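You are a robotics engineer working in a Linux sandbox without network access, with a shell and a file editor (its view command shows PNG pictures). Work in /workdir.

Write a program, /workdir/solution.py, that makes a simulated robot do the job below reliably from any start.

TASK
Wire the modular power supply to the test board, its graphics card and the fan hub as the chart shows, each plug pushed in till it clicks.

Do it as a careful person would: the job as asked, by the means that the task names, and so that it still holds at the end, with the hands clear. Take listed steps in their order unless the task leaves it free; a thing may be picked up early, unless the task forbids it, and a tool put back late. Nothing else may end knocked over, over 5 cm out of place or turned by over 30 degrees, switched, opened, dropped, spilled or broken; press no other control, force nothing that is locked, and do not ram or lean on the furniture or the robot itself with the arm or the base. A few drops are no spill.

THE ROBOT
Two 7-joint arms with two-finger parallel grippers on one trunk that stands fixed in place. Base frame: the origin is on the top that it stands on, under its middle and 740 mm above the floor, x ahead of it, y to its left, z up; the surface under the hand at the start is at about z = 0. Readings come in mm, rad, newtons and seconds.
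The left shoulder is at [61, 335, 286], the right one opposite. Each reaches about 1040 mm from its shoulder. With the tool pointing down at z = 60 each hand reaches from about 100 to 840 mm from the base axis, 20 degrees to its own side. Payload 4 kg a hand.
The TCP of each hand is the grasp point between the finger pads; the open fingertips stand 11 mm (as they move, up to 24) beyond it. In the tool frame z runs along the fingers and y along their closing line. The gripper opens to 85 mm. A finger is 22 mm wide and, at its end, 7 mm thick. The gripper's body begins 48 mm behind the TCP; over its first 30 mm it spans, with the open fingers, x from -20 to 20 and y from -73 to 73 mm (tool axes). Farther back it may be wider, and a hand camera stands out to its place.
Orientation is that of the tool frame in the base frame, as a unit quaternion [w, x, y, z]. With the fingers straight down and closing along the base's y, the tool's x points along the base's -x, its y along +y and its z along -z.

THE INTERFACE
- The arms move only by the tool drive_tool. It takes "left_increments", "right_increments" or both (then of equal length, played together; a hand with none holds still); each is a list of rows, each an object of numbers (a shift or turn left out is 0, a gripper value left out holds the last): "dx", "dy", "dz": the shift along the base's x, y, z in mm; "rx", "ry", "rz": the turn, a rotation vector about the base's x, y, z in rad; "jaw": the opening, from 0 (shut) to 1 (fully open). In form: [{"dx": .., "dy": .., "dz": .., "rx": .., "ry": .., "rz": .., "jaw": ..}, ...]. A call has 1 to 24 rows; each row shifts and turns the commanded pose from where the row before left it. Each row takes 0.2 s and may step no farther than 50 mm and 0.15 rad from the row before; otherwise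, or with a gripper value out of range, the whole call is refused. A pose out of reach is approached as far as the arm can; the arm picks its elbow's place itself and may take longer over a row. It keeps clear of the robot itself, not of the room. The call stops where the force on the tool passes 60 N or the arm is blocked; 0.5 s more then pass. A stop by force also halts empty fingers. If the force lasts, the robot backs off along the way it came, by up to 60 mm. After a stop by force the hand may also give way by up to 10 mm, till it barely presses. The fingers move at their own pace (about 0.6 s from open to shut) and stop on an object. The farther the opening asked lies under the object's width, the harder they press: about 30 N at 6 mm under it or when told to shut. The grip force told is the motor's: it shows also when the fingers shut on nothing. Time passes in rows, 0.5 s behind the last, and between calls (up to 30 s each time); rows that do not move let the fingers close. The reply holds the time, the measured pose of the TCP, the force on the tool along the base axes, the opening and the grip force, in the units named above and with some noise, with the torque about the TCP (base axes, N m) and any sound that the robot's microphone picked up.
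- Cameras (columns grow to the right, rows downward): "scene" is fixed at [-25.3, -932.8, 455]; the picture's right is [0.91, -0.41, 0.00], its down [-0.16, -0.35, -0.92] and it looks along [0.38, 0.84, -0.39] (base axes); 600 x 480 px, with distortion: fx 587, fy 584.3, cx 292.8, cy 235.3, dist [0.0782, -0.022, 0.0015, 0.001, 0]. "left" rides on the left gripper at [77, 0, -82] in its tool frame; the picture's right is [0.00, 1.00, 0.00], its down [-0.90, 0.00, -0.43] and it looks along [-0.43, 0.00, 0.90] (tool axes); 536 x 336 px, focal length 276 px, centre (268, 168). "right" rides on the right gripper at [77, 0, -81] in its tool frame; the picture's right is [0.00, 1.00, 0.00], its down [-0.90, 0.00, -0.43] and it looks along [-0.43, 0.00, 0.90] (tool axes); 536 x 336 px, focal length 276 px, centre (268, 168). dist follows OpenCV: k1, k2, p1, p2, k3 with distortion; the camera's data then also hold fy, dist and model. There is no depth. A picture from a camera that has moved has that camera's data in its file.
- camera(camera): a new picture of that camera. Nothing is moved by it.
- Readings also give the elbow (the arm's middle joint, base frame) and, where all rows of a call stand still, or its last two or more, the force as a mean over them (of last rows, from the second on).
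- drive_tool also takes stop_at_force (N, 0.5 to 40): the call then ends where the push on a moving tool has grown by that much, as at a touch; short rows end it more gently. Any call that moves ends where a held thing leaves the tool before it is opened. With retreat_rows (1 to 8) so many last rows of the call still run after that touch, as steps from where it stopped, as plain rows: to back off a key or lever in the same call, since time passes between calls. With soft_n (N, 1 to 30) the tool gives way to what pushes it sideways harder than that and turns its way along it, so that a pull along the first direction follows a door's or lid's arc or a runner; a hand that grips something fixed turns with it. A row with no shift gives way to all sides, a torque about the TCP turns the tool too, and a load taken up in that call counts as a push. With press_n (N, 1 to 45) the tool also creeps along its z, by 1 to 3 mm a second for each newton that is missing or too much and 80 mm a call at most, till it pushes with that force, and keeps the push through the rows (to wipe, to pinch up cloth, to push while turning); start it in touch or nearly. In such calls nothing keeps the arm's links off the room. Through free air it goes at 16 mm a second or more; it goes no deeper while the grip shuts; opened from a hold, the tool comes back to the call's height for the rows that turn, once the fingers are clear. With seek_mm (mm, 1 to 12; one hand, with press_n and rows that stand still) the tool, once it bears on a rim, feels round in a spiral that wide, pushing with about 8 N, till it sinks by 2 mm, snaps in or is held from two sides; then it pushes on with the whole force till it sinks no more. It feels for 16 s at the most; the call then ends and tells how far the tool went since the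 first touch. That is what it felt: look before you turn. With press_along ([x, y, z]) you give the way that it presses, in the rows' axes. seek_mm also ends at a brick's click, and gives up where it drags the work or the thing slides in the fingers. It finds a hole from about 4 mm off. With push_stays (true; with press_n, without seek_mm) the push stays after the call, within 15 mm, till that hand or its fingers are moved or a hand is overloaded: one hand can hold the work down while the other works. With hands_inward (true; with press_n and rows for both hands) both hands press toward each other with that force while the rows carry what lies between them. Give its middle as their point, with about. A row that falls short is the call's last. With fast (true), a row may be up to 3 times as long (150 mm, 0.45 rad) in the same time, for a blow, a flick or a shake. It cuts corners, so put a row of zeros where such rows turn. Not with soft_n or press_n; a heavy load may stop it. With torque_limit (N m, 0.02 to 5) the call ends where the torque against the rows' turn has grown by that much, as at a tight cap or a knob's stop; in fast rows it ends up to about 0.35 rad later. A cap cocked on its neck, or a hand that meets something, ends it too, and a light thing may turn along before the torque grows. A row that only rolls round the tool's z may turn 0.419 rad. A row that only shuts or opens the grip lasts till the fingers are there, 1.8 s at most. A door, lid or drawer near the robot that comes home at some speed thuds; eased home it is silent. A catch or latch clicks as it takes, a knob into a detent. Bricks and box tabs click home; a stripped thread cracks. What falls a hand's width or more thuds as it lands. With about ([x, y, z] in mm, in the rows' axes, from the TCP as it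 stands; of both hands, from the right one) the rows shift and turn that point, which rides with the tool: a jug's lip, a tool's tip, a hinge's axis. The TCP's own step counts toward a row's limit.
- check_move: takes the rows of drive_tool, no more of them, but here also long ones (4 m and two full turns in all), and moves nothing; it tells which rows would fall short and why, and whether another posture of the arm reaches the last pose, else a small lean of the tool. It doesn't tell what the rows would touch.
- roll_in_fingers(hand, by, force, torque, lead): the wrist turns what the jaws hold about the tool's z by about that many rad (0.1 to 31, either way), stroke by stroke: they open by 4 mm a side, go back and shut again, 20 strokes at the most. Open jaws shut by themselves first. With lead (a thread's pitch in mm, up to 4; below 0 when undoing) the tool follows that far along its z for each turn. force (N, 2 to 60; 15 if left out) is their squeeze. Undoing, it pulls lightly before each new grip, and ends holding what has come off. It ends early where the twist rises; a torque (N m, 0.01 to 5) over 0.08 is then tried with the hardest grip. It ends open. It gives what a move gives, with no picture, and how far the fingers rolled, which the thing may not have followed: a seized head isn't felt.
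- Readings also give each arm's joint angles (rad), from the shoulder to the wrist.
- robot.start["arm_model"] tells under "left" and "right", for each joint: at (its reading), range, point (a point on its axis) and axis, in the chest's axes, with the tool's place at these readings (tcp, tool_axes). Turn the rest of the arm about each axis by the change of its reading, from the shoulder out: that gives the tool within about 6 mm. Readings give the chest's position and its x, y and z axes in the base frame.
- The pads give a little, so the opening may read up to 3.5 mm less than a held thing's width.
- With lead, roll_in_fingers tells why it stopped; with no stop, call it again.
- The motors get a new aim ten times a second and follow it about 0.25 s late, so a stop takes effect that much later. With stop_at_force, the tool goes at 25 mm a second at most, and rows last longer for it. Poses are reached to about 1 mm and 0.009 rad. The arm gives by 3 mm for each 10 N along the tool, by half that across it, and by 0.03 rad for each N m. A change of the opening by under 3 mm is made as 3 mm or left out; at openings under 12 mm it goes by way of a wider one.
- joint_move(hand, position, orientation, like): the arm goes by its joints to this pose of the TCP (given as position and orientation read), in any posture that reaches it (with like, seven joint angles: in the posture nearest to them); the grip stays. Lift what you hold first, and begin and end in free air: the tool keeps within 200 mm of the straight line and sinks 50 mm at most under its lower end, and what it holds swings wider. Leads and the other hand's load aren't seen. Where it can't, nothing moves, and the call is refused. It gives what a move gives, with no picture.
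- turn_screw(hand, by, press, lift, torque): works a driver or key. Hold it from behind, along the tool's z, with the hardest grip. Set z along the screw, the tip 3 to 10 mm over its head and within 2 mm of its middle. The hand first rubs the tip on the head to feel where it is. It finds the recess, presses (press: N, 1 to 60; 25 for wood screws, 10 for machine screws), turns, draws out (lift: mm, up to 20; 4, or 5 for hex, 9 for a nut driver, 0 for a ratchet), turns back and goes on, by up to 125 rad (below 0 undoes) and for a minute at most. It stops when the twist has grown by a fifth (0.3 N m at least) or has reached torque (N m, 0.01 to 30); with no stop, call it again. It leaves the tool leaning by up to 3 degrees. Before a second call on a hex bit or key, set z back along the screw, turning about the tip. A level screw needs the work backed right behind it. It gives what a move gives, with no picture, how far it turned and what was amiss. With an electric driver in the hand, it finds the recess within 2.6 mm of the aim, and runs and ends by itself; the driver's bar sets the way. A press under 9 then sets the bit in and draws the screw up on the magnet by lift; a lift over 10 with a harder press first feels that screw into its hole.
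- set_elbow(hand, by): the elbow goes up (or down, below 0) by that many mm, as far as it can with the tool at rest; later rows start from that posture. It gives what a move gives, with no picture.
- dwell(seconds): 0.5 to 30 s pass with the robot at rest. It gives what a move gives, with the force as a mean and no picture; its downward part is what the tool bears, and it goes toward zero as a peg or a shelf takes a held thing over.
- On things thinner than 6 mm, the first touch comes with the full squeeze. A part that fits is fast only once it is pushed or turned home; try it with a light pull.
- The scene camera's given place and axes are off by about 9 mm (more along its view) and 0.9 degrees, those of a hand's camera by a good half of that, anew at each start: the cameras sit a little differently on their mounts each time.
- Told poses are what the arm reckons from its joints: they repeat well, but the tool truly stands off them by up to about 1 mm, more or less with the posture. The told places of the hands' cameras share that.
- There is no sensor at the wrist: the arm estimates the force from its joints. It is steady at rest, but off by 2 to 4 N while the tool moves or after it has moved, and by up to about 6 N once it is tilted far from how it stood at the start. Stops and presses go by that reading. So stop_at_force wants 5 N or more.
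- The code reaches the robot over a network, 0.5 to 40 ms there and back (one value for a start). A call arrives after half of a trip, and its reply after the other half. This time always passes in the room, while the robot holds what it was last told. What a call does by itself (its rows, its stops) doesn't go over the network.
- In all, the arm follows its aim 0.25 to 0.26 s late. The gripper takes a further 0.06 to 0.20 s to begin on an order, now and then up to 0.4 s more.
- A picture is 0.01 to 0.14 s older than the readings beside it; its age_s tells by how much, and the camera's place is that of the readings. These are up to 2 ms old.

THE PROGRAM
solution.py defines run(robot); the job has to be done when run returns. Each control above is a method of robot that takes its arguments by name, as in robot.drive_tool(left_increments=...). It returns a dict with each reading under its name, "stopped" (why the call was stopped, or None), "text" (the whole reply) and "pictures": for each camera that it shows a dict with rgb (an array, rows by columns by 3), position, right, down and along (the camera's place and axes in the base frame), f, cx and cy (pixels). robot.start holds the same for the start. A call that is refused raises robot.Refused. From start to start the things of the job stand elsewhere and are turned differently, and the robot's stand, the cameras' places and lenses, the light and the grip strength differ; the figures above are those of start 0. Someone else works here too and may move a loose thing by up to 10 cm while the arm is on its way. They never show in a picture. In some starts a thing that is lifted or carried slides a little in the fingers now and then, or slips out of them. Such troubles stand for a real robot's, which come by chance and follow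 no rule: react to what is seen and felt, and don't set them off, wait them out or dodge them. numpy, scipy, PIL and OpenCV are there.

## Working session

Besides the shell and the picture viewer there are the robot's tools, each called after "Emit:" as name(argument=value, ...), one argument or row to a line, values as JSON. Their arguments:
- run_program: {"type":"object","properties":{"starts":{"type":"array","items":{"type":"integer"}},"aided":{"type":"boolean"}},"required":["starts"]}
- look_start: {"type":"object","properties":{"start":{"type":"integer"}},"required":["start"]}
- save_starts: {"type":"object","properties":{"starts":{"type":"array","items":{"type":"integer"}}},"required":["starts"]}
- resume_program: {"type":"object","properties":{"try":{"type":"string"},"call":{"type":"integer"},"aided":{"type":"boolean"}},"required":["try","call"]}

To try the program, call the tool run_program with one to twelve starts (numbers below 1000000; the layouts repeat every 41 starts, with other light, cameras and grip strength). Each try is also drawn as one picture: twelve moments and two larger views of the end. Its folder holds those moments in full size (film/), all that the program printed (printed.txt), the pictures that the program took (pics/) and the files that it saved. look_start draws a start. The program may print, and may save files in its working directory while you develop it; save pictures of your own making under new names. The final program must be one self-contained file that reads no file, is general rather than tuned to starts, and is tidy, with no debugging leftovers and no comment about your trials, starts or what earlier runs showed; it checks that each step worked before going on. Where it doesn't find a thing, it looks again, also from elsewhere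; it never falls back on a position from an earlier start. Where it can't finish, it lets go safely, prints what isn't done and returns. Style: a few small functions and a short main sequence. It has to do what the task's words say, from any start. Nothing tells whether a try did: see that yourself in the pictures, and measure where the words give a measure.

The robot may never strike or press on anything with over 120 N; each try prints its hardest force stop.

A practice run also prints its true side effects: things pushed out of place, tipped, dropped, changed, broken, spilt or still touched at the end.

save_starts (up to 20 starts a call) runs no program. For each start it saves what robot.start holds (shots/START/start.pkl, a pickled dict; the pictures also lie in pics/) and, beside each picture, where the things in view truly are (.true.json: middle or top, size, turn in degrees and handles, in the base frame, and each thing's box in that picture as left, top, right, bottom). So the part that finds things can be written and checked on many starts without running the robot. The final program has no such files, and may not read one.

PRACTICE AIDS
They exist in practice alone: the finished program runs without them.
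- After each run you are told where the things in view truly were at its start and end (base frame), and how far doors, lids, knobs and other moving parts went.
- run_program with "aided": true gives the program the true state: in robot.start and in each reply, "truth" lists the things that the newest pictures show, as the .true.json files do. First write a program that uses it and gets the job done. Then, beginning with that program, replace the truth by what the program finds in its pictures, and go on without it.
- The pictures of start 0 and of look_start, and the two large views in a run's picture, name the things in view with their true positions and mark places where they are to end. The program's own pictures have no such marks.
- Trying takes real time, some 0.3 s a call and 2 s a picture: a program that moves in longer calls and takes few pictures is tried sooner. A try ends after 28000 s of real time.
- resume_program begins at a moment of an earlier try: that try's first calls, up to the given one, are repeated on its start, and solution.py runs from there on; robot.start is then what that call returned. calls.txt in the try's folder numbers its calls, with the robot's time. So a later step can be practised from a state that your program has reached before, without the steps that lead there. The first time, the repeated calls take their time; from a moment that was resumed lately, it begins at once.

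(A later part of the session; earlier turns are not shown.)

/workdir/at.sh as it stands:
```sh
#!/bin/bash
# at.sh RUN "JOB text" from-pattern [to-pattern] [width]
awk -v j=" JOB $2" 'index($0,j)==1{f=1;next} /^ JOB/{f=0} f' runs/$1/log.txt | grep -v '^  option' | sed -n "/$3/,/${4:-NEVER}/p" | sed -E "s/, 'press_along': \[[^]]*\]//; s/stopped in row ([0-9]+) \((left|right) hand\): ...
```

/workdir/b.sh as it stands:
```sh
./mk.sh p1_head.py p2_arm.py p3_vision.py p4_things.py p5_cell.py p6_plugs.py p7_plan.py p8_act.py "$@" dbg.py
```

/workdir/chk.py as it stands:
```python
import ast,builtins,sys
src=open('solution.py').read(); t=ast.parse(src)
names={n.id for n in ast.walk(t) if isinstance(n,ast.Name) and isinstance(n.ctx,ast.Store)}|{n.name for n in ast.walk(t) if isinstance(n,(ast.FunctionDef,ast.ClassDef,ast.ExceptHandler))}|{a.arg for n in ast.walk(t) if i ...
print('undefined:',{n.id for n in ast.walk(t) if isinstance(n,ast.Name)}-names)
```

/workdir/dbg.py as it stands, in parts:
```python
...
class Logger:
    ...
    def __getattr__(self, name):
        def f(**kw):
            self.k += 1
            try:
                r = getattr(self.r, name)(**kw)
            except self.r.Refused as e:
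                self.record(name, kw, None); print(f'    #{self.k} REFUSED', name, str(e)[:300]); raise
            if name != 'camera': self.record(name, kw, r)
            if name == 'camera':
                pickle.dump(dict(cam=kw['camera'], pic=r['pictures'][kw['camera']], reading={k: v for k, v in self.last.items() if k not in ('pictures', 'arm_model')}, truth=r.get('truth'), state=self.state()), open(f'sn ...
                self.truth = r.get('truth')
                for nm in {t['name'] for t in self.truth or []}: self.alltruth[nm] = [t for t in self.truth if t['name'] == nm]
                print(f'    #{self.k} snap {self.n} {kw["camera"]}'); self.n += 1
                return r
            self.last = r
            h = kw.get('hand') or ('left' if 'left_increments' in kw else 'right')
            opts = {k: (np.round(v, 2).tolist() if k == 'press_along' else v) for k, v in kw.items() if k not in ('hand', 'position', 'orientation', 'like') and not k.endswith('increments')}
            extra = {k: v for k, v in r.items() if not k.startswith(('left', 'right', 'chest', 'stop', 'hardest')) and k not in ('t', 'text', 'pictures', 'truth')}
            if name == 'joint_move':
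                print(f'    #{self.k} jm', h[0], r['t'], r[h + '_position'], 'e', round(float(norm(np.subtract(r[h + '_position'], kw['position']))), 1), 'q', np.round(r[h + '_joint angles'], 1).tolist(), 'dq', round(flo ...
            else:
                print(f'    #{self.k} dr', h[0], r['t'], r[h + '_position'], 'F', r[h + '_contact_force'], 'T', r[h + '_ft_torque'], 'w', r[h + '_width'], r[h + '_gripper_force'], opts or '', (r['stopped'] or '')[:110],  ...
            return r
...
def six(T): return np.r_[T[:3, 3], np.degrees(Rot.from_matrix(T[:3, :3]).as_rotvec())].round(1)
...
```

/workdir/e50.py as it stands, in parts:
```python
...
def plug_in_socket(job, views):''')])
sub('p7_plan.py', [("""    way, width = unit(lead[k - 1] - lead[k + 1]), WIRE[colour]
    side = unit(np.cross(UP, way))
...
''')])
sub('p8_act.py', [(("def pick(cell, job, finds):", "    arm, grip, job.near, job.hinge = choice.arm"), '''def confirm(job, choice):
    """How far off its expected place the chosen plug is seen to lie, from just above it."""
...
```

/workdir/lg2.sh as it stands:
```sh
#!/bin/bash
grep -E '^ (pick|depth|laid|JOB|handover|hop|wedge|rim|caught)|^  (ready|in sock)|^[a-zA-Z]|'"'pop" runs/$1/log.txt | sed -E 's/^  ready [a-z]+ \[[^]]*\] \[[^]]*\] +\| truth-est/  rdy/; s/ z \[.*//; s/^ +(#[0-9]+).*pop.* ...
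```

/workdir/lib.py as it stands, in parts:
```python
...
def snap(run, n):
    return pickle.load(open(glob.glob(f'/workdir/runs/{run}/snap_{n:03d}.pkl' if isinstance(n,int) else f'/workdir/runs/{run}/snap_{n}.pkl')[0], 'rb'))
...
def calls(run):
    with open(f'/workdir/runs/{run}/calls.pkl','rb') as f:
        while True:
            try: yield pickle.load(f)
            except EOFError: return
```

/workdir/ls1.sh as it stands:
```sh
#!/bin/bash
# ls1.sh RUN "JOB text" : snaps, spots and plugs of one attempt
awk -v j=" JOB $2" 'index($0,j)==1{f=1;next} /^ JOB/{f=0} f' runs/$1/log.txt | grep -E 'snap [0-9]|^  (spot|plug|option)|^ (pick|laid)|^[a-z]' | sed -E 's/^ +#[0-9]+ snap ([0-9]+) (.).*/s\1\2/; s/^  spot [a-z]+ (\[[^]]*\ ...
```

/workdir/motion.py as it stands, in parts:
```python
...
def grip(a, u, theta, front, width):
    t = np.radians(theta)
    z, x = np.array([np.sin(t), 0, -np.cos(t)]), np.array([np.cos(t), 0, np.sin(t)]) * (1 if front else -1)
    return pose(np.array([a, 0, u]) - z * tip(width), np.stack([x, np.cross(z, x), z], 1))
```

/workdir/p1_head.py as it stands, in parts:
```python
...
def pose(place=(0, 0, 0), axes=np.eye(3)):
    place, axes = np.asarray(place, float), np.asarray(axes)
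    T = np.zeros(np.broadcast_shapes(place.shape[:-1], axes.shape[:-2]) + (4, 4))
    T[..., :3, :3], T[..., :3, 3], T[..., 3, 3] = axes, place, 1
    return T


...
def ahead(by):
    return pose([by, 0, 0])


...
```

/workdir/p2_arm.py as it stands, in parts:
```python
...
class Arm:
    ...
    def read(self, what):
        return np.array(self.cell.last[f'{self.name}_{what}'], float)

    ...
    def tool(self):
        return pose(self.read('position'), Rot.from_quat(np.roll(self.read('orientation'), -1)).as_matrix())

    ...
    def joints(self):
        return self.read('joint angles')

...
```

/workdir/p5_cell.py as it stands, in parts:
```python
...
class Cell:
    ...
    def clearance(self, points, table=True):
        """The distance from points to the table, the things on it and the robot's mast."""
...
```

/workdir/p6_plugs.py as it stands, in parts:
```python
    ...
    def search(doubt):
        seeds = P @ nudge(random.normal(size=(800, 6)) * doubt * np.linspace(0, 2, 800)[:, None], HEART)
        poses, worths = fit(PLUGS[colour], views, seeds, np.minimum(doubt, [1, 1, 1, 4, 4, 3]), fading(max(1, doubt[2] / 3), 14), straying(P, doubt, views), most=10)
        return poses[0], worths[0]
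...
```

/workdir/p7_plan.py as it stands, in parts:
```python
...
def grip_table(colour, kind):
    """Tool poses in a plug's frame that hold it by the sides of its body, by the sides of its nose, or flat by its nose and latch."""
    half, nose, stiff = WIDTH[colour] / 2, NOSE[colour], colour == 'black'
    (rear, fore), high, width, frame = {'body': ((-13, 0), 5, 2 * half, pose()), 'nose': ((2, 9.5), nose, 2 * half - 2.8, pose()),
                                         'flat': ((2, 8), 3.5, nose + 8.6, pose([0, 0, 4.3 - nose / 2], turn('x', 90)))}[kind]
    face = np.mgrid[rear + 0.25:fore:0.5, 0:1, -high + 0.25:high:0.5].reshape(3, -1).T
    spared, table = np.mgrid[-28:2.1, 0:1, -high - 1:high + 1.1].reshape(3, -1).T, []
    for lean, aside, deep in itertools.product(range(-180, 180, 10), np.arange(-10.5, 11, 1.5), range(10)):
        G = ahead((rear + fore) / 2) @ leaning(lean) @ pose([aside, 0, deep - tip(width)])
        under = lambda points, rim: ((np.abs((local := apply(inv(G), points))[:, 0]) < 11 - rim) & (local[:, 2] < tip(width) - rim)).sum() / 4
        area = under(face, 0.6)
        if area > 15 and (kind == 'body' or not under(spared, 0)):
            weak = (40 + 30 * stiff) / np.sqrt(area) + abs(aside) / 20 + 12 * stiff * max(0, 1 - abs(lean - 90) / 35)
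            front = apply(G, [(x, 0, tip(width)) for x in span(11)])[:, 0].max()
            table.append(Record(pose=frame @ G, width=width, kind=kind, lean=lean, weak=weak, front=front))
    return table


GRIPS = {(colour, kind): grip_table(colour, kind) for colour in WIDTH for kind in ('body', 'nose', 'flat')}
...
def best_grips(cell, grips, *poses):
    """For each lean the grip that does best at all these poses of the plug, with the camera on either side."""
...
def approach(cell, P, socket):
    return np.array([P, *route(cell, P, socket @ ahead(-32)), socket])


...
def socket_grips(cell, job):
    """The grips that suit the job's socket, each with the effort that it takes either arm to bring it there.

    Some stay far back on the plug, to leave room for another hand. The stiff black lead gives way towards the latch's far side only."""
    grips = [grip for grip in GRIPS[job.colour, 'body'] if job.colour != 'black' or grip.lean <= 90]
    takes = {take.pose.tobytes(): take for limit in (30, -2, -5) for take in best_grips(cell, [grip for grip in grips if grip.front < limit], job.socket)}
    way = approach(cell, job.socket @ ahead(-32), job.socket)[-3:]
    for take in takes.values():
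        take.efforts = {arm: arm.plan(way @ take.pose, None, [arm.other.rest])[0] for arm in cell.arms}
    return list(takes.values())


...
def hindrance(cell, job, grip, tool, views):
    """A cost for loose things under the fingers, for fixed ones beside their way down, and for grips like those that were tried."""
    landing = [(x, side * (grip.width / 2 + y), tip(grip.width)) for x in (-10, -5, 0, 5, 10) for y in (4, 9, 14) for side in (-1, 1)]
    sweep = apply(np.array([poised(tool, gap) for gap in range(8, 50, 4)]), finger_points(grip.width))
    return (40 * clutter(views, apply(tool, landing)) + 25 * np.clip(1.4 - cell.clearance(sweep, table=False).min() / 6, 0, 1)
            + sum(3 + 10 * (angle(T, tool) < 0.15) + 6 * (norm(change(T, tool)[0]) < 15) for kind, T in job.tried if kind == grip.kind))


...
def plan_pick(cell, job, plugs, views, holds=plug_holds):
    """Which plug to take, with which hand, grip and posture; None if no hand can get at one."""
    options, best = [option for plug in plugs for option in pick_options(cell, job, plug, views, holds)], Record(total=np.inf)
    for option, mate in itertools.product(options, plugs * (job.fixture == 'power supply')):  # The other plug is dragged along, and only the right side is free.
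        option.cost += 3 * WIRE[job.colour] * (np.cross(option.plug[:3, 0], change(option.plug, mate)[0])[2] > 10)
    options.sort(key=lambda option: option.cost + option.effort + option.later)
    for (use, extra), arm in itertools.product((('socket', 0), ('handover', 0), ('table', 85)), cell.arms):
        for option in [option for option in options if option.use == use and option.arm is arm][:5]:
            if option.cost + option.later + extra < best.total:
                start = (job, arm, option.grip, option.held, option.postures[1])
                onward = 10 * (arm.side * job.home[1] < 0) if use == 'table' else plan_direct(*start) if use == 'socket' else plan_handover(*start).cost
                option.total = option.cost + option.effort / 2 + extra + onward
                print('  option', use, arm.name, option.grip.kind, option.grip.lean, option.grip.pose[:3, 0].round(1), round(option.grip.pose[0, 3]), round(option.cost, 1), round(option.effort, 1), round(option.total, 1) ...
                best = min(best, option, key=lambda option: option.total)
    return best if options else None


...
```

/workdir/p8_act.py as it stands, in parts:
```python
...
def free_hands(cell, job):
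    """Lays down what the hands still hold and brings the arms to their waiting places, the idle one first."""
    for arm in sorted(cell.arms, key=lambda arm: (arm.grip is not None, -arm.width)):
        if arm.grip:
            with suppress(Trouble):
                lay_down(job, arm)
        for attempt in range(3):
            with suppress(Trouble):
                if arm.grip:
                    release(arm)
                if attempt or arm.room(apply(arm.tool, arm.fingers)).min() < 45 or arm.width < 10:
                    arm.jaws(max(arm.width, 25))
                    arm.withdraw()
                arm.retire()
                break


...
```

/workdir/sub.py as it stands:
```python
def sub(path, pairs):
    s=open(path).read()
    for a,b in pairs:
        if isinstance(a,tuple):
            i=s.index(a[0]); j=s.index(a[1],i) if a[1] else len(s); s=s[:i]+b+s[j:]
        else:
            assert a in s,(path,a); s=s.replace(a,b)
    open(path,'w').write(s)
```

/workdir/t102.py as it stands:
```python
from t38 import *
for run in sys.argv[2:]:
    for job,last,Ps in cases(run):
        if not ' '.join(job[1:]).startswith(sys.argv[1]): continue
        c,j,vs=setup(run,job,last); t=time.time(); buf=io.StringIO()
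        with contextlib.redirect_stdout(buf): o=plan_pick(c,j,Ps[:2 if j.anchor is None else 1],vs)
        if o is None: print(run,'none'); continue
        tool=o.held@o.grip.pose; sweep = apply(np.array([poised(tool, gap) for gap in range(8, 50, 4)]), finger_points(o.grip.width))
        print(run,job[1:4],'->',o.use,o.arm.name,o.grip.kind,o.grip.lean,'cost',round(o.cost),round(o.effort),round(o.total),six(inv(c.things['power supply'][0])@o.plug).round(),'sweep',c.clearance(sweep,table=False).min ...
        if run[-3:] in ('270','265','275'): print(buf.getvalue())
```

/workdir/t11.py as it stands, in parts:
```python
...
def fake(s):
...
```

```bash
cd /workdir; sed -n '/#192 /,/#219 /p' runs/046_start265/log.txt | sed -E "s/\{'head pan[^}]*\}//; s/ T \[[^]]*\]//; s/, /,/g; s/'head pan[^]]*\],?//; s/,'press_along': \[[^]]*\]//" | cut -c1-260; cat > t103.py <<'E'
from t11 import *
run=sys.argv[1]; c=fake(snap(run,27))
for k,name,kw,before,r in calls(run):
    if k in (203,204,205,206,207,208,218,219,220) and r:
        c.last=dict(r); print(k,name,c.left.joints.round(2),six(c.left.tool).round(),c.left.tool[:3,2].round(2), (kw.get('left_increments') or [None])[0], r['text'][:300].replace('\n',' | ') if k in (207,220) else '')
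E
python3 t103.py 046_start265
```

```text
    #192 dr l 574.7 [399.0,-66.8,77.6] F [-1.4,0.4,-0.2] w 52.4 29.5 {'stop_at_force': 20}  
    #193 dr l 575.8 [400.1,-57.8,69.5] F [-1.3,1.6,0.9] w 52.4 29.1 {'stop_at_force': 20}  
    #194 dr l 576.6 [400.0,-59.0,70.5] F [-0.7,0.9,-0.3] w 52.4 30.0 {'stop_at_force': 20}  
    #195 dr l 578.5 [400.0,-59.9,67.3] F [-4.3,1.1,11.7] w 52.4 29.9 {'press_n': 12}  
 hop 0 -3.6 0.6 [ 0.2 -2.4]
    #196 dr l 579.4 [399.8,-59.5,70.6] F [-1.3,-0.4,0.9] w 52.4 30.0 {'stop_at_force': 20}  
    #197 dr l 580.1 [401.4,-62.0,70.0] F [-1.1,0.3,0.6] w 52.4 29.9 {'stop_at_force': 20}  
    #198 dr l 580.8 [401.5,-62.0,70.6] F [-1.7,1.2,0.6] w 52.4 30.1 {'stop_at_force': 20}  
    #199 dr l 582.8 [401.6,-63.6,67.0] F [-5.1,1.6,12.9] w 52.4 30.0 {'press_n': 12}  
 hop 2 0 0.9 [2.1 1.2]
    #200 dr l 583.7 [401.3,-62.9,70.2] F [-0.6,-0.7,-0.1] w 52.4 29.2 {'stop_at_force': 20}  
    #201 dr l 584.4 [398.4,-62.0,70.6] F [-1.0,-0.7,-0.2] w 52.4 28.9 {'stop_at_force': 20}  
    #202 dr l 585.1 [397.6,-62.2,70.5] F [-0.1,0.9,0.0] w 52.4 29.7 {'stop_at_force': 20}  
    #203 dr l 587.0 [397.2,-62.5,63.0] F [-2.9,-1.2,11.7] w 52.4 29.4 {'press_n': 12}  
 hop -2 0 4.9 [-2.6  0.2]
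    #204 dr l 589.0 [397.3,-62.4,58.3] F [-4.3,0.8,19.2] w 52.4 30.2 {'press_n': 20,'soft_n': 3}  
 depth 9.5 True
    #205 dr l 589.7 [397.3,-62.4,58.3] F [-0.1,-1.8,6.0] w 52.4 29.4   
    #206 dr l 590.4 [397.3,-62.4,58.4] F [0.7,-2.5,2.7] w 52.4 29.6   
    #207 dr l 591.8 [397.2,-62.3,58.2] F [-1.5,1.0,-0.1] w 66.3 0.1   
ok bla-t
    #208 dr l 592.5 [397.3,-62.4,58.3] F [-1.4,1.0,0.0] w 66.3 0.0   
    #209 dr l 595.4 [397.7,-84.5,110.0] F [-0.5,1.8,-3.4] w 66.0 0.1 {'stop_at_force': 12}  
    #210 dr l 597.4 [397.2,-85.4,134.5] F [1.1,2.0,-7.6] w 65.7 0.0 {'stop_at_force': 12}  
    #211 dr l 598.2 [397.3,-84.4,142.6] F [1.2,0.7,-9.1] w 65.1 0.0 {'stop_at_force': 12}  
    #212 dr l 599.0 [397.3,-84.5,142.7] F [1.0,0.8,-8.5] w 65.7 0.1 {'stop_at_force': 12}  
    #213 dr l 599.7 [397.2,-84.5,142.7] F [0.9,0.7,-8.2] w 65.7 0.0 {'stop_at_force': 12}  
    #214 dr l 600.5 [397.2,-84.5,142.7] F [0.8,0.9,-8.0] w 65.7 0.1 {'stop_at_force': 12}  
    #215 dr l 601.2 [397.2,-84.5,142.8] F [0.6,0.9,-7.8] w 65.7 0.0 {'stop_at_force': 12}  
    #216 dr l 601.9 [397.2,-84.5,142.8] F [0.7,0.9,-7.7] w 65.7 0.0 {'stop_at_force': 22}  
    #217 dr l 602.7 [397.2,-84.5,142.8] F [0.6,0.8,-7.7] w 65.7 0.0 {'stop_at_force': 32}  
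    #218 dr l 603.4 [397.2,-84.5,142.8] F [0.5,0.7,-7.5] w 65.7 0.2 {'stop_at_force': 40}  
    #219 dr l 623.0 [397.1,-84.5,142.9] F [0.4,0.8,-7.1] w 65.7 0.0   
203 drive_tool [-1.91 -1.36 -2.32  0.66 -0.29  1.86 -2.31] [ 397.  -62.   63. -102. -102.  -40.] [-0.01  0.69 -0.73] {} 
204 drive_tool [-1.91 -1.37 -2.31  0.65 -0.3   1.86 -2.31] [ 397.  -62.   58. -101. -102.  -40.] [-0.01  0.69 -0.72] {} 
205 drive_tool [-1.91 -1.37 -2.31  0.65 -0.3   1.86 -2.31] [ 397.  -62.   58. -101. -102.  -40.] [-0.01  0.69 -0.72] {'dx': -1.4000000000000001, 'dy': 0.8400000000000001, 'dz': 7.16} 
206 drive_tool [-1.91 -1.37 -2.31  0.65 -0.3   1.86 -2.31] [ 397.  -62.   58. -101. -102.  -40.] [-0.01  0.69 -0.72] {'dx': 0.28, 'dy': -0.2, 'dz': 1.8800000000000001} 
207 drive_tool [-1.91 -1.38 -2.3   0.65 -0.3   1.87 -2.31] [ 397.  -62.   58. -101. -102.  -40.] [-0.01  0.69 -0.72] {'jaw': 0.7811764705882354} t: 591.8 | left_position: [397.2, -62.3, 58.2] | left_orientation: [-0.268, 0.655, 0.657, 0.259] | left_contact_force: [-1.5, 1.0, -0.1] | left_mean force: [-1.28, 0.49, -0.3] | left_ft_torque: [-0.12, 0.03, 0.08] | left_width: 66.3 | left_gripper_force: 0.1 | left_joint angles: [-1.909, -1.375, -2.304, 0.648, -0.3
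208 drive_tool [-1.91 -1.38 -2.3   0.65 -0.3   1.87 -2.31] [ 397.  -62.   58. -101. -102.  -40.] [-0.01  0.69 -0.72] {'jaw': 0.7799999999999999} 
218 drive_tool [-2.03 -1.25 -2.78  0.48  0.11  2.03 -2.43] [ 397.  -84.  143. -103. -102.  -40.] [ 0.    0.68 -0.74] {'dx': 0.0, 'dy': 0.0, 'dz': 8.11328635651563, 'rx': -0.09817319906580778, 'ry': 0.0005177627487429708, 'rz': 0.00020113393577875216} 
219 drive_tool [-2.03 -1.25 -2.78  0.48  0.11  2.03 -2.43] [ 397.  -84.  143. -103. -102.  -40.] [ 0.    0.68 -0.74] {'jaw': 0.7729411764705882} 
220 drive_tool [-2.03 -1.25 -2.78  0.48  0.11  2.03 -2.43] [ 397.  -84.  143. -103. -102.  -40.] [ 0.    0.68 -0.74] {'dx': -0.04097466893148294, 'dy': -13.501153412921823, 'dz': 14.755242376770886, 'rx': 0.0, 'ry': 0.0, 'rz': 0.0} t: 623.7 | left_position: [397.1, -84.5, 142.9] | left_orientation: [-0.256, 0.661, 0.657, 0.256] | left_contact_force: [0.3, 0.8, -7.1] | left_ft_torque: [-0.17, -0.06, -0.02] | left_width: 65.7 | left_gripper_force: 0.1 | left_joint angles: [-2.026, -1.251, -2.779, 0.483, 0.11, 2.03, -2.433] | left_elbow: [220.1,
```

```bash
cd /workdir; ls runs/046_start265/film runs/046_start265 | head -40 | tr '\n' ' '; grep -n "take\|handover" runs/046_start265/log.txt | grep -v option
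```

```text
runs/046_start265: calls.pkl calls.txt film film.png log.txt notes.pkl pics printed.txt snap_000.pkl snap_001.pkl snap_002.pkl snap_003.pkl snap_004.pkl snap_005.pkl snap_006.pkl snap_007.pkl snap_008.pkl snap_009.pkl snap_010.pkl snap_011.pkl snap_012.pkl snap_013.pkl snap_014.pkl snap_015.pkl snap_016.pkl snap_017.pkl snap_018.pkl snap_019.pkl snap_020.pkl snap_021.pkl snap_022.pkl snap_023.pkl snap_024.pkl snap_025.pkl snap_026.pkl snap_027.pkl snap_028.pkl snap_029.pkl snap_030.pkl 41: pick handover left nose 30 6 [ 387.7 -286.3    5.6    1.6    1.7  -19.3] 103
58: handover 52 [ 363.6 -108.2  100.8  -26.6   63.7   22.5]
78:  take 50 [0.6 0.  0.8] -3 [6.7]
167: pick handover right nose 20 8 [ 380.6 -316.7    8.1   15.8   24.3  -62.5] 89
182: handover 34 [ 344.1 -232.9  107.2   32.2   57.6  -60.5]
197:  take 50 [-0.6 -0.  -0.8] -3 [6.1]
```

View /workdir/runs/046_start265/film.png

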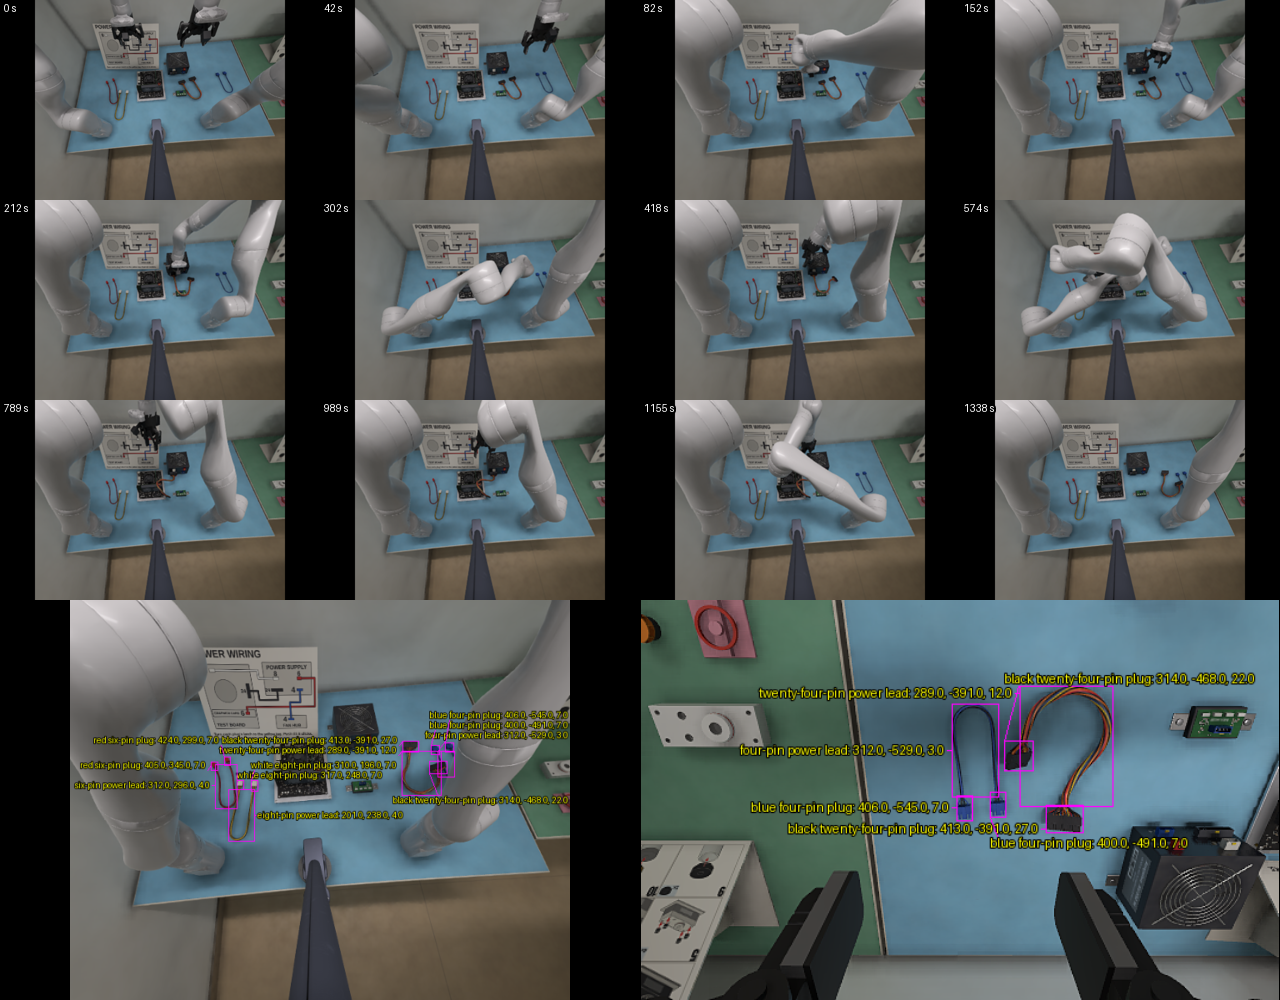

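```bash
cd /workdir; cat > st3.py <<'E'
import sys,glob,re,os,collections
C=collections.defaultdict(list)
for run in sorted(glob.glob('runs/0[2-9]*_*')):
    if not os.path.exists(run+'/log.txt') or run[5:8]<sys.argv[1]: continue
    L=open(run+'/log.txt').read()
    for blk in L.split('\n JOB ')[1:]:
        h=blk.split('\n')[0].split()
        if h[0]=='black' and h[1]=='test':
            p=re.search(r'\n pick (\w+) (\w)\w+ (\w+) (-?\d+)',blk); t=re.search(r'\n\w+ plug, [^:]*: (?:the )?(.*)',blk); k=re.search(r'\n  take (-?\d+) \[ *(\S+)',blk)
            if not p: continue
            stops=len(re.findall(r"'stop_at_force': 12\} stopped",blk.split('\nok ')[-1])) if '\nok ' in blk else 0
            lean=int(p.group(4)); key=(p.group(1),p.group(2),p.group(3),lean if p.group(3)!='nose' or lean>-10 else '<0', ('+' if k.group(2)[0]!='-' else '-') if k else '')
            C[key].append((t.group(1)[:12] if t else 'ok')+(f'S{stops}' if stops>1 else '')+('P' if "'pop" in blk else '')+('' if not t and stops<2 and "'pop" not in blk else '@'+run[5:8]+'_'+run.split('start')[1]))
for k in sorted(C,key=str): print(k,C[k].count('ok'),'ok',[x for x in C[k] if x!='ok'])
E
python3 st3.py 026
```

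```text
('handover', 'l', 'flat', -180, '+') 1 ok []
('handover', 'l', 'nose', 150, '+') 0 ok ['left arm didP@044_268']
('handover', 'l', 'nose', 20, '') 0 ok ['plug has tur@042_176']
('handover', 'l', 'nose', 30, '-') 0 ok ['plug slipped@047_270']
('handover', 'r', 'flat', -160, '+') 1 ok []
('handover', 'r', 'nose', '<0', '') 0 ok ['plug has tur@040_132', 'plug has tur@042_168', 'something is@044_268']
('handover', 'r', 'nose', '<0', '+') 21 ok []
('handover', 'r', 'nose', 0, '') 0 ok ['right arm wa@032_90', 'something is@032_98', 'something is@040_151', 'something is@044_265', 'something is@044_275']
('handover', 'r', 'nose', 0, '+') 24 ok []
('handover', 'r', 'nose', 10, '') 0 ok ['something is@044_270', 'something is@044_270', 'something is@047_270']
('handover', 'r', 'nose', 10, '+') 5 ok ['plug did not@032_98', 'plug did not@044_272']
('handover', 'r', 'nose', 20, '-') 0 ok ['okP@046_265']
('socket', 'l', 'body', 60, '') 1 ok ['plug slipped@044_268', 'okS17P@044_270']
('socket', 'r', 'body', 60, '') 3 ok []
('table', 'l', 'body', -10, '') 0 ok ['plug must be@042_189']
('table', 'l', 'body', 0, '') 0 ok ['plug must be@040_148']
('table', 'r', 'body', 0, '') 0 ok ['something is@032_95']
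('table', 'r', 'lead', -15, '') 0 ok ['plug must be@032_83', 'plug must be@044_268']
('table', 'r', 'lead', 0, '') 0 ok ['plug must be@032_83', 'plug must be@032_95', 'plug must be@043_218', 'plug must be@044_268', 'plug must be@047_270']
```

```bash
cd /workdir; cat > e51.py <<'E'
from sub import sub
sub('p7_plan.py', [("        if area > 15 and (kind == 'body' or not under(spared, 0)):", "        if area > 15 and (kind == 'body' or not under(spared, 0)) and not (stiff and kind == 'nose' and 10 < lean < 170):"),
 (('    Some stay far back on the plug', '    way = approach(cell, job.socket @ ahead(-32)'), '''    Some stay far back on the plug, to leave room for another hand.
    The stiff black lead gives way towards the latch's far side only, so neither the hand nor its camera may be there."""
    stiff = job.colour == 'black'
    grips = [grip for grip in GRIPS[job.colour, 'body'] if not stiff or grip.lean <= 90]
    takes = {take.pose.tobytes(): take for limit in (30, -2, -5) for take in best_grips(cell, [grip for grip in grips if grip.front < limit], job.socket)
             if not stiff or take.pose[2, 0] > -0.3}
'''),
 ("25 * np.clip(1.4 - cell.clearance(sweep", "40 * np.clip(1.4 - cell.clearance(sweep")])
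sub('p8_act.py', [("    for arm in sorted(cell.arms, key=lambda arm: (arm.grip is not None, -arm.width)):", "    for arm in 2 * sorted(cell.arms, key=lambda arm: (arm.grip is not None, -cell.clearance(arm.tool[:3, 3]))):")])
E
python3 e51.py; sed -i 's/if option.cost + option.later + extra < best.total:/if option.cost + option.later + extra < best.total + DBG:/' p7_plan.py; sed -i 's/^for run in sys.argv\[2:\]:/import lib; lib.DBG=40\nfor run in sys.argv[2:]:/' t102.py; (python3 t102.py "black test board 0" 044_start{265,270} > o1.txt &  python3 t102.py "black test board 0" 044_start{275,272,276} > o2.txt; wait); cat o1.txt o2.txt;  sed -i 's/ < best.total + DBG:/ < best.total:/' p7_plan.py
```

```text
044_start265 ['black', 'test', 'board'] -> handover right nose 0 cost 81 6 117 [-123.  -94.    5.   -0.   -2.  -19.] sweep 1.4 6s
  option socket left body 60 [0.5 0.  0.9] -20 146.1 11.2 156.4
  option handover left nose 10 [1.  0.  0.2] 12 75.8 4.0 131.8
  option handover left nose 0 [1. 0. 0.] 13 80.8 6.7 128.5
  option handover left nose 0 [-1. -0.  0.] 13 80.8 11.3 142.9
  option handover right nose 10 [1.  0.  0.2] 12 75.8 6.6 118.3
  option handover right nose 0 [1. 0. 0.] 13 80.8 5.7 117.4
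  option handover right nose 0 [-1. -0.  0.] 13 80.8 4.5 122.8
  option table left body 0 [-1. -0.  0.] -6 37.2 8.1 136.2
  option table left body 10 [-1.  -0.  -0.2] -5 38.1 7.8 137.0
  option table left body 0 [1. 0. 0.] -6 44.2 3.4 140.9
  option table left body 10 [1.  0.  0.2] -5 45.1 3.1 141.6
  option table left lead 0 [ 1.   0.1 -0.1] -42 45.5 3.2 142.1
  option table right body 0 [-1. -0.  0.] -6 37.2 1.7 123.0
  option table right body -10 [-1.  -0.   0.2] -6 37.8 2.1 123.9
  option table right body 10 [-1.  -0.  -0.2] -5 38.1 7.0 126.6
  option table right body 0 [1. 0. 0.] -6 44.2 2.9 130.6
  option table right lead 0 [-1.  -0.1  0.1] -42 45.5 2.3 131.6

044_start270 ['black', 'test', 'board'] -> handover right nose 10 cost 67 6 104 [-119.  -98.    5.    0.   -1.  -22.] sweep 4.9 4s
  option socket left body 60 [0.5 0.  0.9] -20 145.3 14.8 156.4
  option socket left body 70 [0.3 0.  0.9] -19 148.1 13.6 158.5
  option handover left nose 10 [1.  0.  0.2] 12 66.8 7.6 116.2
  option handover right nose 10 [1.  0.  0.2] 12 66.8 5.9 103.8
  option table left body 10 [-1.  -0.  -0.2] -7 38.7 1.9 134.6
  option table left body 0 [-1. -0.  0.] -6 45.2 2.9 141.7
  option table left lead 0 [-1.  -0.   0.1] -42 46.1 2.0 142.1
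  option table left lead 0 [-1.  -0.   0.1] -51 46.4 2.0 142.4
  option table left lead 0 [-1.  -0.1  0.1] -61 46.5 1.9 142.5
  option table right body 10 [-1.  -0.  -0.2] -7 38.7 3.4 125.4
  option table right body 0 [-1. -0.  0.] -6 45.2 2.0 131.2
  option table right lead 0 [-1.  -0.   0.1] -42 46.1 1.4 131.8
  option table right lead 0 [-1.  -0.   0.1] -51 46.4 1.4 132.1
  option table right lead 0 [-1.  -0.1  0.1] -61 46.5 1.6 132.3

044_start275 ['black', 'test', 'board'] -> handover right nose 0 cost 82 12 117 [-119.  -92.    5.    1.    2.  -16.] sweep -1.7 7s
  option socket left body 60 [0.5 0.  0.9] -20 140.2 13.8 150.4
  option socket left body 70 [0.3 0.  0.9] -19 143.3 14.8 157.8
  option handover left nose 0 [1. 0. 0.] 13 81.6 11.3 129.2
  option handover left nose 10 [1.  0.  0.2] 12 82.8 8.2 132.2
  option handover left nose 0 [-1. -0.  0.] 13 81.6 7.7 139.6
  option handover right nose 0 [1. 0. 0.] 13 81.6 12.1 117.0
  option handover right nose 10 [1.  0.  0.2] 12 82.8 9.7 118.5
  option handover right nose 0 [-1. -0.  0.] 13 81.6 7.9 122.4
  option table left body 10 [-1.  -0.  -0.2] -7 37.8 1.9 133.8
  option table left body 0 [-1. -0.  0.] -6 37.2 2.7 133.5
  option table left lead 15 [-1.  -0.  -0.2] -76 44.1 1.7 140.0
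  option table left lead 15 [-1.  -0.  -0.2] -66 44.2 1.7 140.0
  option table left lead 0 [-1.  -0.   0.1] -71 44.1 2.0 140.1
  option table right body 0 [-1. -0.  0.] -6 37.2 3.0 123.7
  option table right body 10 [-1.  -0.  -0.2] -7 37.8 3.4 124.6
  option table right lead 0 [-1.  -0.   0.1] -61 44.1 2.5 130.3
  option table right lead 0 [-1.  -0.   0.1] -71 44.1 2.6 130.4
  option table right lead 0 [-1.  -0.   0.1] -51 44.9 2.5 131.1

044_start272 ['black', 'test', 'board'] -> handover right nose 10 cost 81 7 115 [-128.  -76.    5.    1.    6.  -20.] sweep 1.9 4s
044_start276 ['black', 'test', 'board'] -> handover right nose 0 cost 42 3 77 [-135.  -86.    5.    1.    0.  -18.] sweep 8.1 9s
```

```bash
cd /workdir; python3 mks.py "044_start265|black test board 0|bla-t,bla-p" "044_start270|black test board 0|bla-t,bla-p" "044_start282|red test board 0|red-t,red-p" >/dev/null && ./b.sh xr.py && python3 chk.py
```

```text
undefined: set()
```

Emit:
resume_program(
  try="044_start270",
  call=92,
  aided=true,
)

```text
start 270: the program ran to its end; ended at 534 s after 193 calls; force stops 0; side effects: none; picture: runs/049_start270/film.png
truly, at the start (base frame, mm): twenty-four-pin power lead middle [292.0, -226.0, 8.0]; black twenty-four-pin plug middle [381.0, -168.0, 7.0], turned -85.0 degrees; black twenty-four-pin plug middle [389.0, -253.0, 7.0], turned -85.0 degrees; eight-pin power lead middle [211.0, 230.0, 4.0]; white eight-pin plug middle [328.0, 239.0, 7.0], turned -99.0 degrees; white eight-pin plug middle [320.0, 187.0, 7.0], turned -99.0 degrees; six-pin power lead middle [257.0, 356.0, 4.0]; red six-pin plug middle [365.0, 375.0, 7.0], turned -93.0 degrees; red six-pin plug middle [362.0, 325.0, 7.0], turned -93.0 degrees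; four-pin power lead middle [472.0, -277.0, 3.0]; blue four-pin plug middle [565.0, -301.0, 7.0], turned -121.0 degrees; blue four-pin plug middle [537.0, -347.0, 7.0], turned -121.0 degrees; wiring chart middle [647.0, 231.0, 133.0], turned -89.0 degrees
truly, at the end (base frame, mm): twenty-four-pin power lead middle [315.0, -170.0, 24.0]; black twenty-four-pin plug middle [419.0, -107.0, 32.0], turned -90.0 degrees; black twenty-four-pin plug middle [384.0, -269.0, 7.0], turned -125.0 degrees; eight-pin power lead middle [211.0, 230.0, 4.0]; white eight-pin plug middle [328.0, 239.0, 7.0], turned -99.0 degrees; white eight-pin plug middle [320.0, 187.0, 7.0], turned -99.0 degrees; six-pin power lead middle [257.0, 356.0, 4.0]; red six-pin plug middle [365.0, 375.0, 7.0], turned -93.0 degrees; red six-pin plug middle [362.0, 325.0, 7.0], turned -93.0 degrees; four-pin power lead middle [471.0, -278.0, 3.0]
0 ok; 0 pops; bla-t:something is in the way of the; bla-t:something is in the way of the; bla-t:plug must be taken anew; bla-t:jaws missed the plug
```

```bash
cd /workdir; ./lg2.sh $(ls -t runs | head -1) | cut -c1-330
```

```text
 |handover r nose 10 103 |XX bla-t something is in the way of the fingers
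 |handover r nose 10 125 |XX bla-t something is in the way of the fingers
 |table r body 10 124 |XX bla-t plug must be taken anew |laid 405 -294
 |handover r nose -50 94 |XX bla-t jaws missed the plug
```

```bash
cd /workdir; ./at.sh 049_start270 "black test board 3" "plug black" NEVER 170 | sed -E "s/\{head pan[^}]*\}//" | head -34; ./at.sh 049_start270 "black test board 0" "pick" "way of" 170 | sed -E "s/\{head pan[^}]*\}//" | tail -14; grep -c snap runs/049_start270/log.txt
```

```text
plug black [ 404.2 -292.2 5.6] [-39 1 1] -0.4 0.35 0.87 | truth-est [-0.1 -0.5 -0.5] yaw -39.0 tilt 87 z [0.0,15.0]
pick handover right nose -50 17 [ 404.2 -292.2 5.6 1.5 0.5 -39. ] 94
#174 dr r 494.6 [436.2,-318.6,75.4] F [1.4,0.7,1.9] w 63.2 0.1 
#175 jm r 496.4 [454.0,-338.3,221.1] e 0.4 dq 0.06 F [0.1,1.6,-1.1] w 63.2 
#176 jm r 498.4 [425.0,-283.9,433.2] e 0.7 dq 0.06 F [-0.2,0.6,-1.7] w 63.2 
#177 jm r 500.9 [390.3,-343.2,505.1] e 1.0 dq 0.1 F [0.1,3.1,-0.6] w 63.2 
#178 jm r 502.9 [439.3,-385.1,399.0] e 0.4 dq 0.05 F [0.2,0.3,-0.2] w 63.2 
#179 jm r 505.1 [455.3,-334.1,199.7] e 0.7 dq 0.04 F [1.1,0.1,1.1] w 63.2 
#180 jm r 506.6 [430.6,-313.7,81.5] e 0.6 dq 0.05 F [0.5,-0.4,1.0] w 63.2 
#181 dr r 508.5 [423.1,-307.3,48.6] F [1.1,2.0,0.6] w 63.2 0.0 {saf: 20} 
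#182 snap 27 right
refit black [ 404.5 -292. 5.5] [-39 0 1] [ 0.1 0.2 -0. -0.1 -1.1 -0. ] 327 327 [0.29 0.69] | truth-est [-0.2 -0.8 -0.3] yaw -39.0 tilt 87 z [0.0,15.0]
#183 dr r 510.1 [421.3,-305.9,39.2] F [1.9,1.1,-0.1] w 63.2 0.2 {saf: 20} 
#184 dr r 511.8 [418.1,-303.5,24.2] F [1.1,2.0,-0.2] w 63.2 0.0 {saf: 8} 
#185 dr r 513.9 [419.2,-302.7,25.9] F [3.8,3.5,3.9] w 37.5 2.1 
#186 dr r 515.4 [419.0,-302.7,25.9] F [1.0,1.5,0.0] w 63.2 0.1 
black plug,test board: the jaws missed the plug
#187 dr r 516.2 [419.1,-302.7,26.0] F [1.0,1.4,0.0] w 63.2 0.2 
#188 dr r 519.1 [453.4,-332.7,62.1] F [0.3,1.7,-2.9] w 63.2 0.1 {saf: 12} 
#189 dr r 525.3 [482.5,-355.5,199.7] F [0.1,1.6,-1.4] w 63.2 0.1 {saf: 12} 
#190 jm r 527.4 [433.2,-473.3,325.4] e 0.9 dq 0.05 F [0.3,0.6,-1.1] w 63.2 
#191 jm r 529.6 [346.0,-528.5,417.3] e 0.4 dq 0.07 F [0.4,2.0,-1.3] w 63.2 
#192 jm r 531.7 [284.1,-534.4,445.1] e 0.7 dq 0.11 F [0.1,1.2,0.0] w 63.2 
#193 jm r 534.2 [250.0,-550.4,399.6] e 0.6 dq 0.07 F [-0.7,2.2,-0.3] w 63.2 
#28 dr r 216.1 [387.0,-270.8,89.7] F [-0.4,0.9,0.6] w 63.2 0.0 
#29 jm r 217.7 [393.8,-291.3,223.0] e 0.6 dq 0.04 F [-0.3,-0.1,-0.8] w 63.2 
#30 jm r 219.7 [395.6,-280.5,221.6] e 0.4 dq 0.05 F [0.4,-1.1,0.6] w 63.2 
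#31 jm r 221.6 [396.6,-268.4,221.0] e 0.3 dq 0.04 F [-0.9,0.3,-1.6] w 63.2 
#32 jm r 223.6 [398.0,-255.7,221.9] e 0.2 dq 0.04 F [0.2,0.2,-1.0] w 63.2 
#33 jm r 225.5 [398.5,-242.3,223.8] e 0.8 dq 0.04 F [0.1,-1.1,-0.3] w 63.2 
#34 jm r 227.2 [402.3,-244.8,83.7] e 0.7 dq 0.04 F [1.5,0.7,1.1] w 63.2 
#35 dr r 229.2 [404.2,-244.7,48.5] F [0.5,2.0,-0.7] w 63.2 0.2 {saf: 20} 
#36 snap 6 right
refit black [ 393.1 -240.3 5.4] [-22 0 0] [ 0. 0. -0. 0.9 -3.9 0.5] 339 340 [0.3 0.73] | truth-est [-0.9 -0.4 -0.2] yaw -22.0 tilt 88 z [0.0,14.0]
#37 dr r 230.8 [405.0,-244.4,42.1] F [-1.1,1.5,4.1] w 63.7 2.0 {saf: 20} 
#38 dr r 231.8 [404.8,-243.9,41.8] F [-0.5,0.5,0.0] w 63.2 0.1 {saf: 8} STOP3 touch
#39 dr r 233.2 [405.1,-245.0,41.2] F [-1.0,-0.8,1.9] w 63.2 0.0 {saf: 14} STOP4 touch
black plug,test board: something is in the way of the fingers
28
```

Emit:
resume_program(
  try="044_start282",
  call=837,
  aided=true,
)

```text
start 282: the program ran to its end; ended at 2178 s after 285 calls; force stops 0; side effects: none; picture: runs/050_start282/film.png
truly, at the start (base frame, mm): twenty-four-pin power lead middle [173.0, -230.0, 6.0]; black twenty-four-pin plug middle [274.0, -209.0, 7.0], turned -103.0 degrees; black twenty-four-pin plug middle [255.0, -293.0, 7.0], turned -102.0 degrees; eight-pin power lead middle [192.0, 383.0, 4.0]; white eight-pin plug middle [297.0, 331.0, 7.0], turned -129.0 degrees; white eight-pin plug middle [264.0, 290.0, 7.0], turned -129.0 degrees; six-pin power lead middle [304.0, 380.0, 9.0]; red six-pin plug middle [378.0, 457.0, 7.0], turned -54.0 degrees; red six-pin plug middle [407.0, 417.0, 7.0], turned -54.0 degrees; four-pin power lead middle [413.0, -346.0, 3.0]; blue four-pin plug middle [471.0, -270.0, 7.0], turned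 -54.0 degrees; blue four-pin plug middle [503.0, -313.0, 7.0], turned -54.0 degrees; wiring chart middle [555.0, 309.0, 133.0], turned -87.0 degrees
truly, at the end (base frame, mm): twenty-four-pin power lead middle [310.0, 21.0, 74.0]; black twenty-four-pin plug middle [368.0, -57.0, 33.0], turned -91.0 degrees; black twenty-four-pin plug middle [347.0, 43.0, 42.0], turned 180.0 degrees; eight-pin power lead middle [334.0, 53.0, 60.0]; white eight-pin plug middle [368.0, -57.0, 65.0], turned -89.0 degrees; white eight-pin plug middle [413.0, 167.0, 42.0], turned -90.0 degrees; six-pin power lead middle [236.0, -47.0, 40.0]; red six-pin plug middle [236.0, 95.0, 29.0], turned 15.0 degrees; red six-pin plug middle [369.0, -133.0, 65.0], turned -91.0 degrees; four-pin power lead middle [245.0, -96.0, 43.0]; blue four-pin plug middle [369.0, -133.0, 32.0], turned -90.0 degrees; blue four-pin plug middle [229.0, -93.0, 36.0], turned -90.0 degrees; wiring chart middle [555.0, 309.0, 133.0], turned -87.0 degrees
1 ok; 0 pops; red-t:plug must be taken anew; red-t:jaws missed the plug; red-t:jaws missed the plug; red-t:plug must be taken anew
```

```bash
cd /workdir; R=$(ls -t runs | head -1); ./lg2.sh $R | cut -c1-330; grep -E "standin|^ pick|^  option" runs/$R/log.txt | cut -c1-150 | head -40
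```

```text
 |table l lead 0 135 |XX red-t plug must be taken anew |laid 354 318
 |table l body -180 174 |XX red-t jaws missed the plug
 |table l lead 15 138 |XX red-t jaws missed the plug
 |table l lead -15 170 |XX red-t plug must be taken anew |laid 247 326
 |socket r body -20 80 |rdy [0.4 0.5 -0.1] y-1 t91 |rim 2.3~6.7 |d11.5 T |ok red-p
  option table left lead 0 [ 0.9 -0.4  0.1] -103 48.1 3.9 135.0
  option table right lead 0 [ 0.9 -0.4  0.1] -103 48.1 5.1 145.6
 pick table left lead 0 -103 [ 341.    57.4   49.     5.6 -162.7   12.7] 135
  option table left body -180 [-1.  0. -0.] -9 83.2 11.1 173.7
  option table left body 170 [-1.  -0.   0.2] -6 83.5 10.9 174.0
  option table left body -170 [-1.   0.  -0.2] -10 84.6 10.9 175.0
  option table right body -180 [-1.  0. -0.] -9 83.2 12.0 184.2
  option table right body -170 [-1.   0.  -0.2] -10 84.6 11.0 185.1
  option table right body 170 [-1.  -0.   0.2] -6 83.5 12.6 184.8
 pick table left body -180 -9 [ 446.7   71.4    9.5 -115.1  119.7  -12.6] 174
  option table left lead 15 [1.  0.2 0.1] -66 52.8 0.7 138.1
  option table left lead 15 [-1.  -0.2 -0.1] -66 52.8 3.5 139.5
  option table right lead 15 [1.  0.2 0.1] -66 52.8 1.9 148.7
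  option table right lead 15 [-1.  -0.2 -0.1] -66 52.8 5.4 150.4
 pick table left lead 15 -66 [443.7  77.5  21.   91.1 -71.8 -71.9] 138
  option table left lead -15 [0.9 0.4 0.3] -75 82.9 4.1 170.0
  option table left lead -15 [-0.9 -0.4 -0.3] -75 82.9 7.4 171.6
  option table left lead 45 [ 0.5  0.6 -0.6] -106 84.2 6.9 172.7
  option table right lead -15 [0.9 0.4 0.3] -75 82.9 5.4 180.6
  option table right lead -15 [-0.9 -0.4 -0.3] -75 82.9 8.1 181.9
  option table right lead -30 [-0.7 -0.5 -0.5] -78 83.0 10.7 183.3
 pick table left lead -15 -75 [ 447.    71.6    9.5 -111.6  117.9  -18. ] 170
  option socket right body -30 [-0.9 -0.   0.5] -4 69.5 12.1 80.2
  option socket right body -20 [-0.9 -0.   0.3] -7 68.8 13.4 79.9
  option socket right body -10 [-1.  -0.   0.2] -12 68.1 16.8 82.9
  option socket right body -40 [-0.8 -0.   0.6] -1 77.2 12.3 88.5
  option socket right body -30 [ 0.9  0.  -0.5] -4 76.5 14.9 92.2
  option handover left nose -50 [-0.6 -0.   0.8] 20 71.6 23.0 183.1
  option handover right nose -10 [ 1.   0.  -0.2] 17 70.9 11.5 104.7
  option handover right nose -50 [-0.6 -0.   0.8] 20 71.6 18.1 106.1
 pick socket right body -20 -7 [202.6 319.2   5.    0.4   0.7 -93.7] 80
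```

```bash
cd /workdir; for a in 0 1 2 3; do ./ls1.sh 050_start282 "red test board $a" 170 | grep -v "^ opt"; done
```

```text
s0l s1l s2l s3l spot[390.6 88.8 101. ] s4l s5l s6l s7l 
 plug red [353. 59.6 50.8] [ 9 5 90] 0.0 0.14 0.49 | truth-est [ 5.1 -6.1 -0.9] yaw 5.0 tilt 108 spot[423.4 64.3 24.2] s8l s9l s10l s11l s12l s13l 
 plug red [341. 57.4 49. ] [-177 -17 -171] 0.0 0.28 0.5 | truth-est [-0. 0.5 -0.4] yaw 5.0 tilt 108 
 plug red [407.8 -12.7 7.8] [-171 1 84] 0.4 0.28 0.64 | truth-est [ 0.1 -1.2 0.4] yaw 9.0 tilt 90 
 pick table left lead 0 -103 [ 341. 57.4 49. 5.6 -162.7 12.7] 135 s14l red plug, test board: the plug must be taken anew laid [354.5 318.3 12.1 9.6 162.7 -46. ] 

s15l s16l s17l s18l spot[444.2 76.9 12.9] s19l s20l 
 plug red [446.7 71.4 9.5] [ -92 4 -164] -0.9 0.31 0.78 | truth-est [-0.7 -0.1 1.5] yaw 89.0 tilt 90 
 plug red [446.5 71.4 9.5] [ -92 4 -167] -0.8 0.3 0.78 | truth-est [-0.6 -0.4 1.6] yaw 89.0 tilt 90 
 plug red [450.3 120. 11.6] [-97 -3 87] 0.0 0.24 0.03 | truth-est [47.5 -6.8 -4.3] yaw 89.0 tilt 90 
 pick table left body -180 -9 [ 446.7 71.4 9.5 -115.1 119.7 -12.6] 174 s21l red plug, test board: the jaws missed the plug 

s22l s23l s24l s25l spot[445.6 75.6 14.1] s26l s27l 
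 plug red [447. 71.5 9.3] [ -93 2 -158] -0.5 0.28 0.83 | truth-est [-0.7 0.6 0.8] yaw 89.0 tilt 90 
 plug red [443.7 77.5 21. ] [-87 14 105] 0.0 0.25 0.63 | truth-est [ 9.1 -15.1 -2.4] yaw 89.0 tilt 90 
 pick table left lead 15 -66 [443.7 77.5 21. 91.1 -71.8 -71.9] 138 s28l red plug, test board: the jaws missed the plug 

s29l s30l s31l s32l spot[446.7 75.7 14.7] s33l s34l 
 plug red [447. 71.6 9.5] [ -93 3 -159] -1.0 0.31 0.84 | truth-est [-0.5 0.5 1.2] yaw 89.0 tilt 90 
 plug red [444.9 77.2 21.1] [-85 10 104] 0.0 0.23 0.5 | truth-est [ 7.8 -14.9 -1.5] yaw 89.0 tilt 90 
 plug red [446.5 102.6 7.9] [-92 4 98] 2.9 0.21 0.09 | truth-est [30.4 0.2 -4.2] yaw 89.0 tilt 90 
 pick table left lead -15 -75 [ 447. 71.6 9.5 -111.6 117.9 -18. ] 170 s35l red plug, test board: the plug must be taken anew laid [247.5 326.4 15.4 132.2 -82.6 -21.7] 
```

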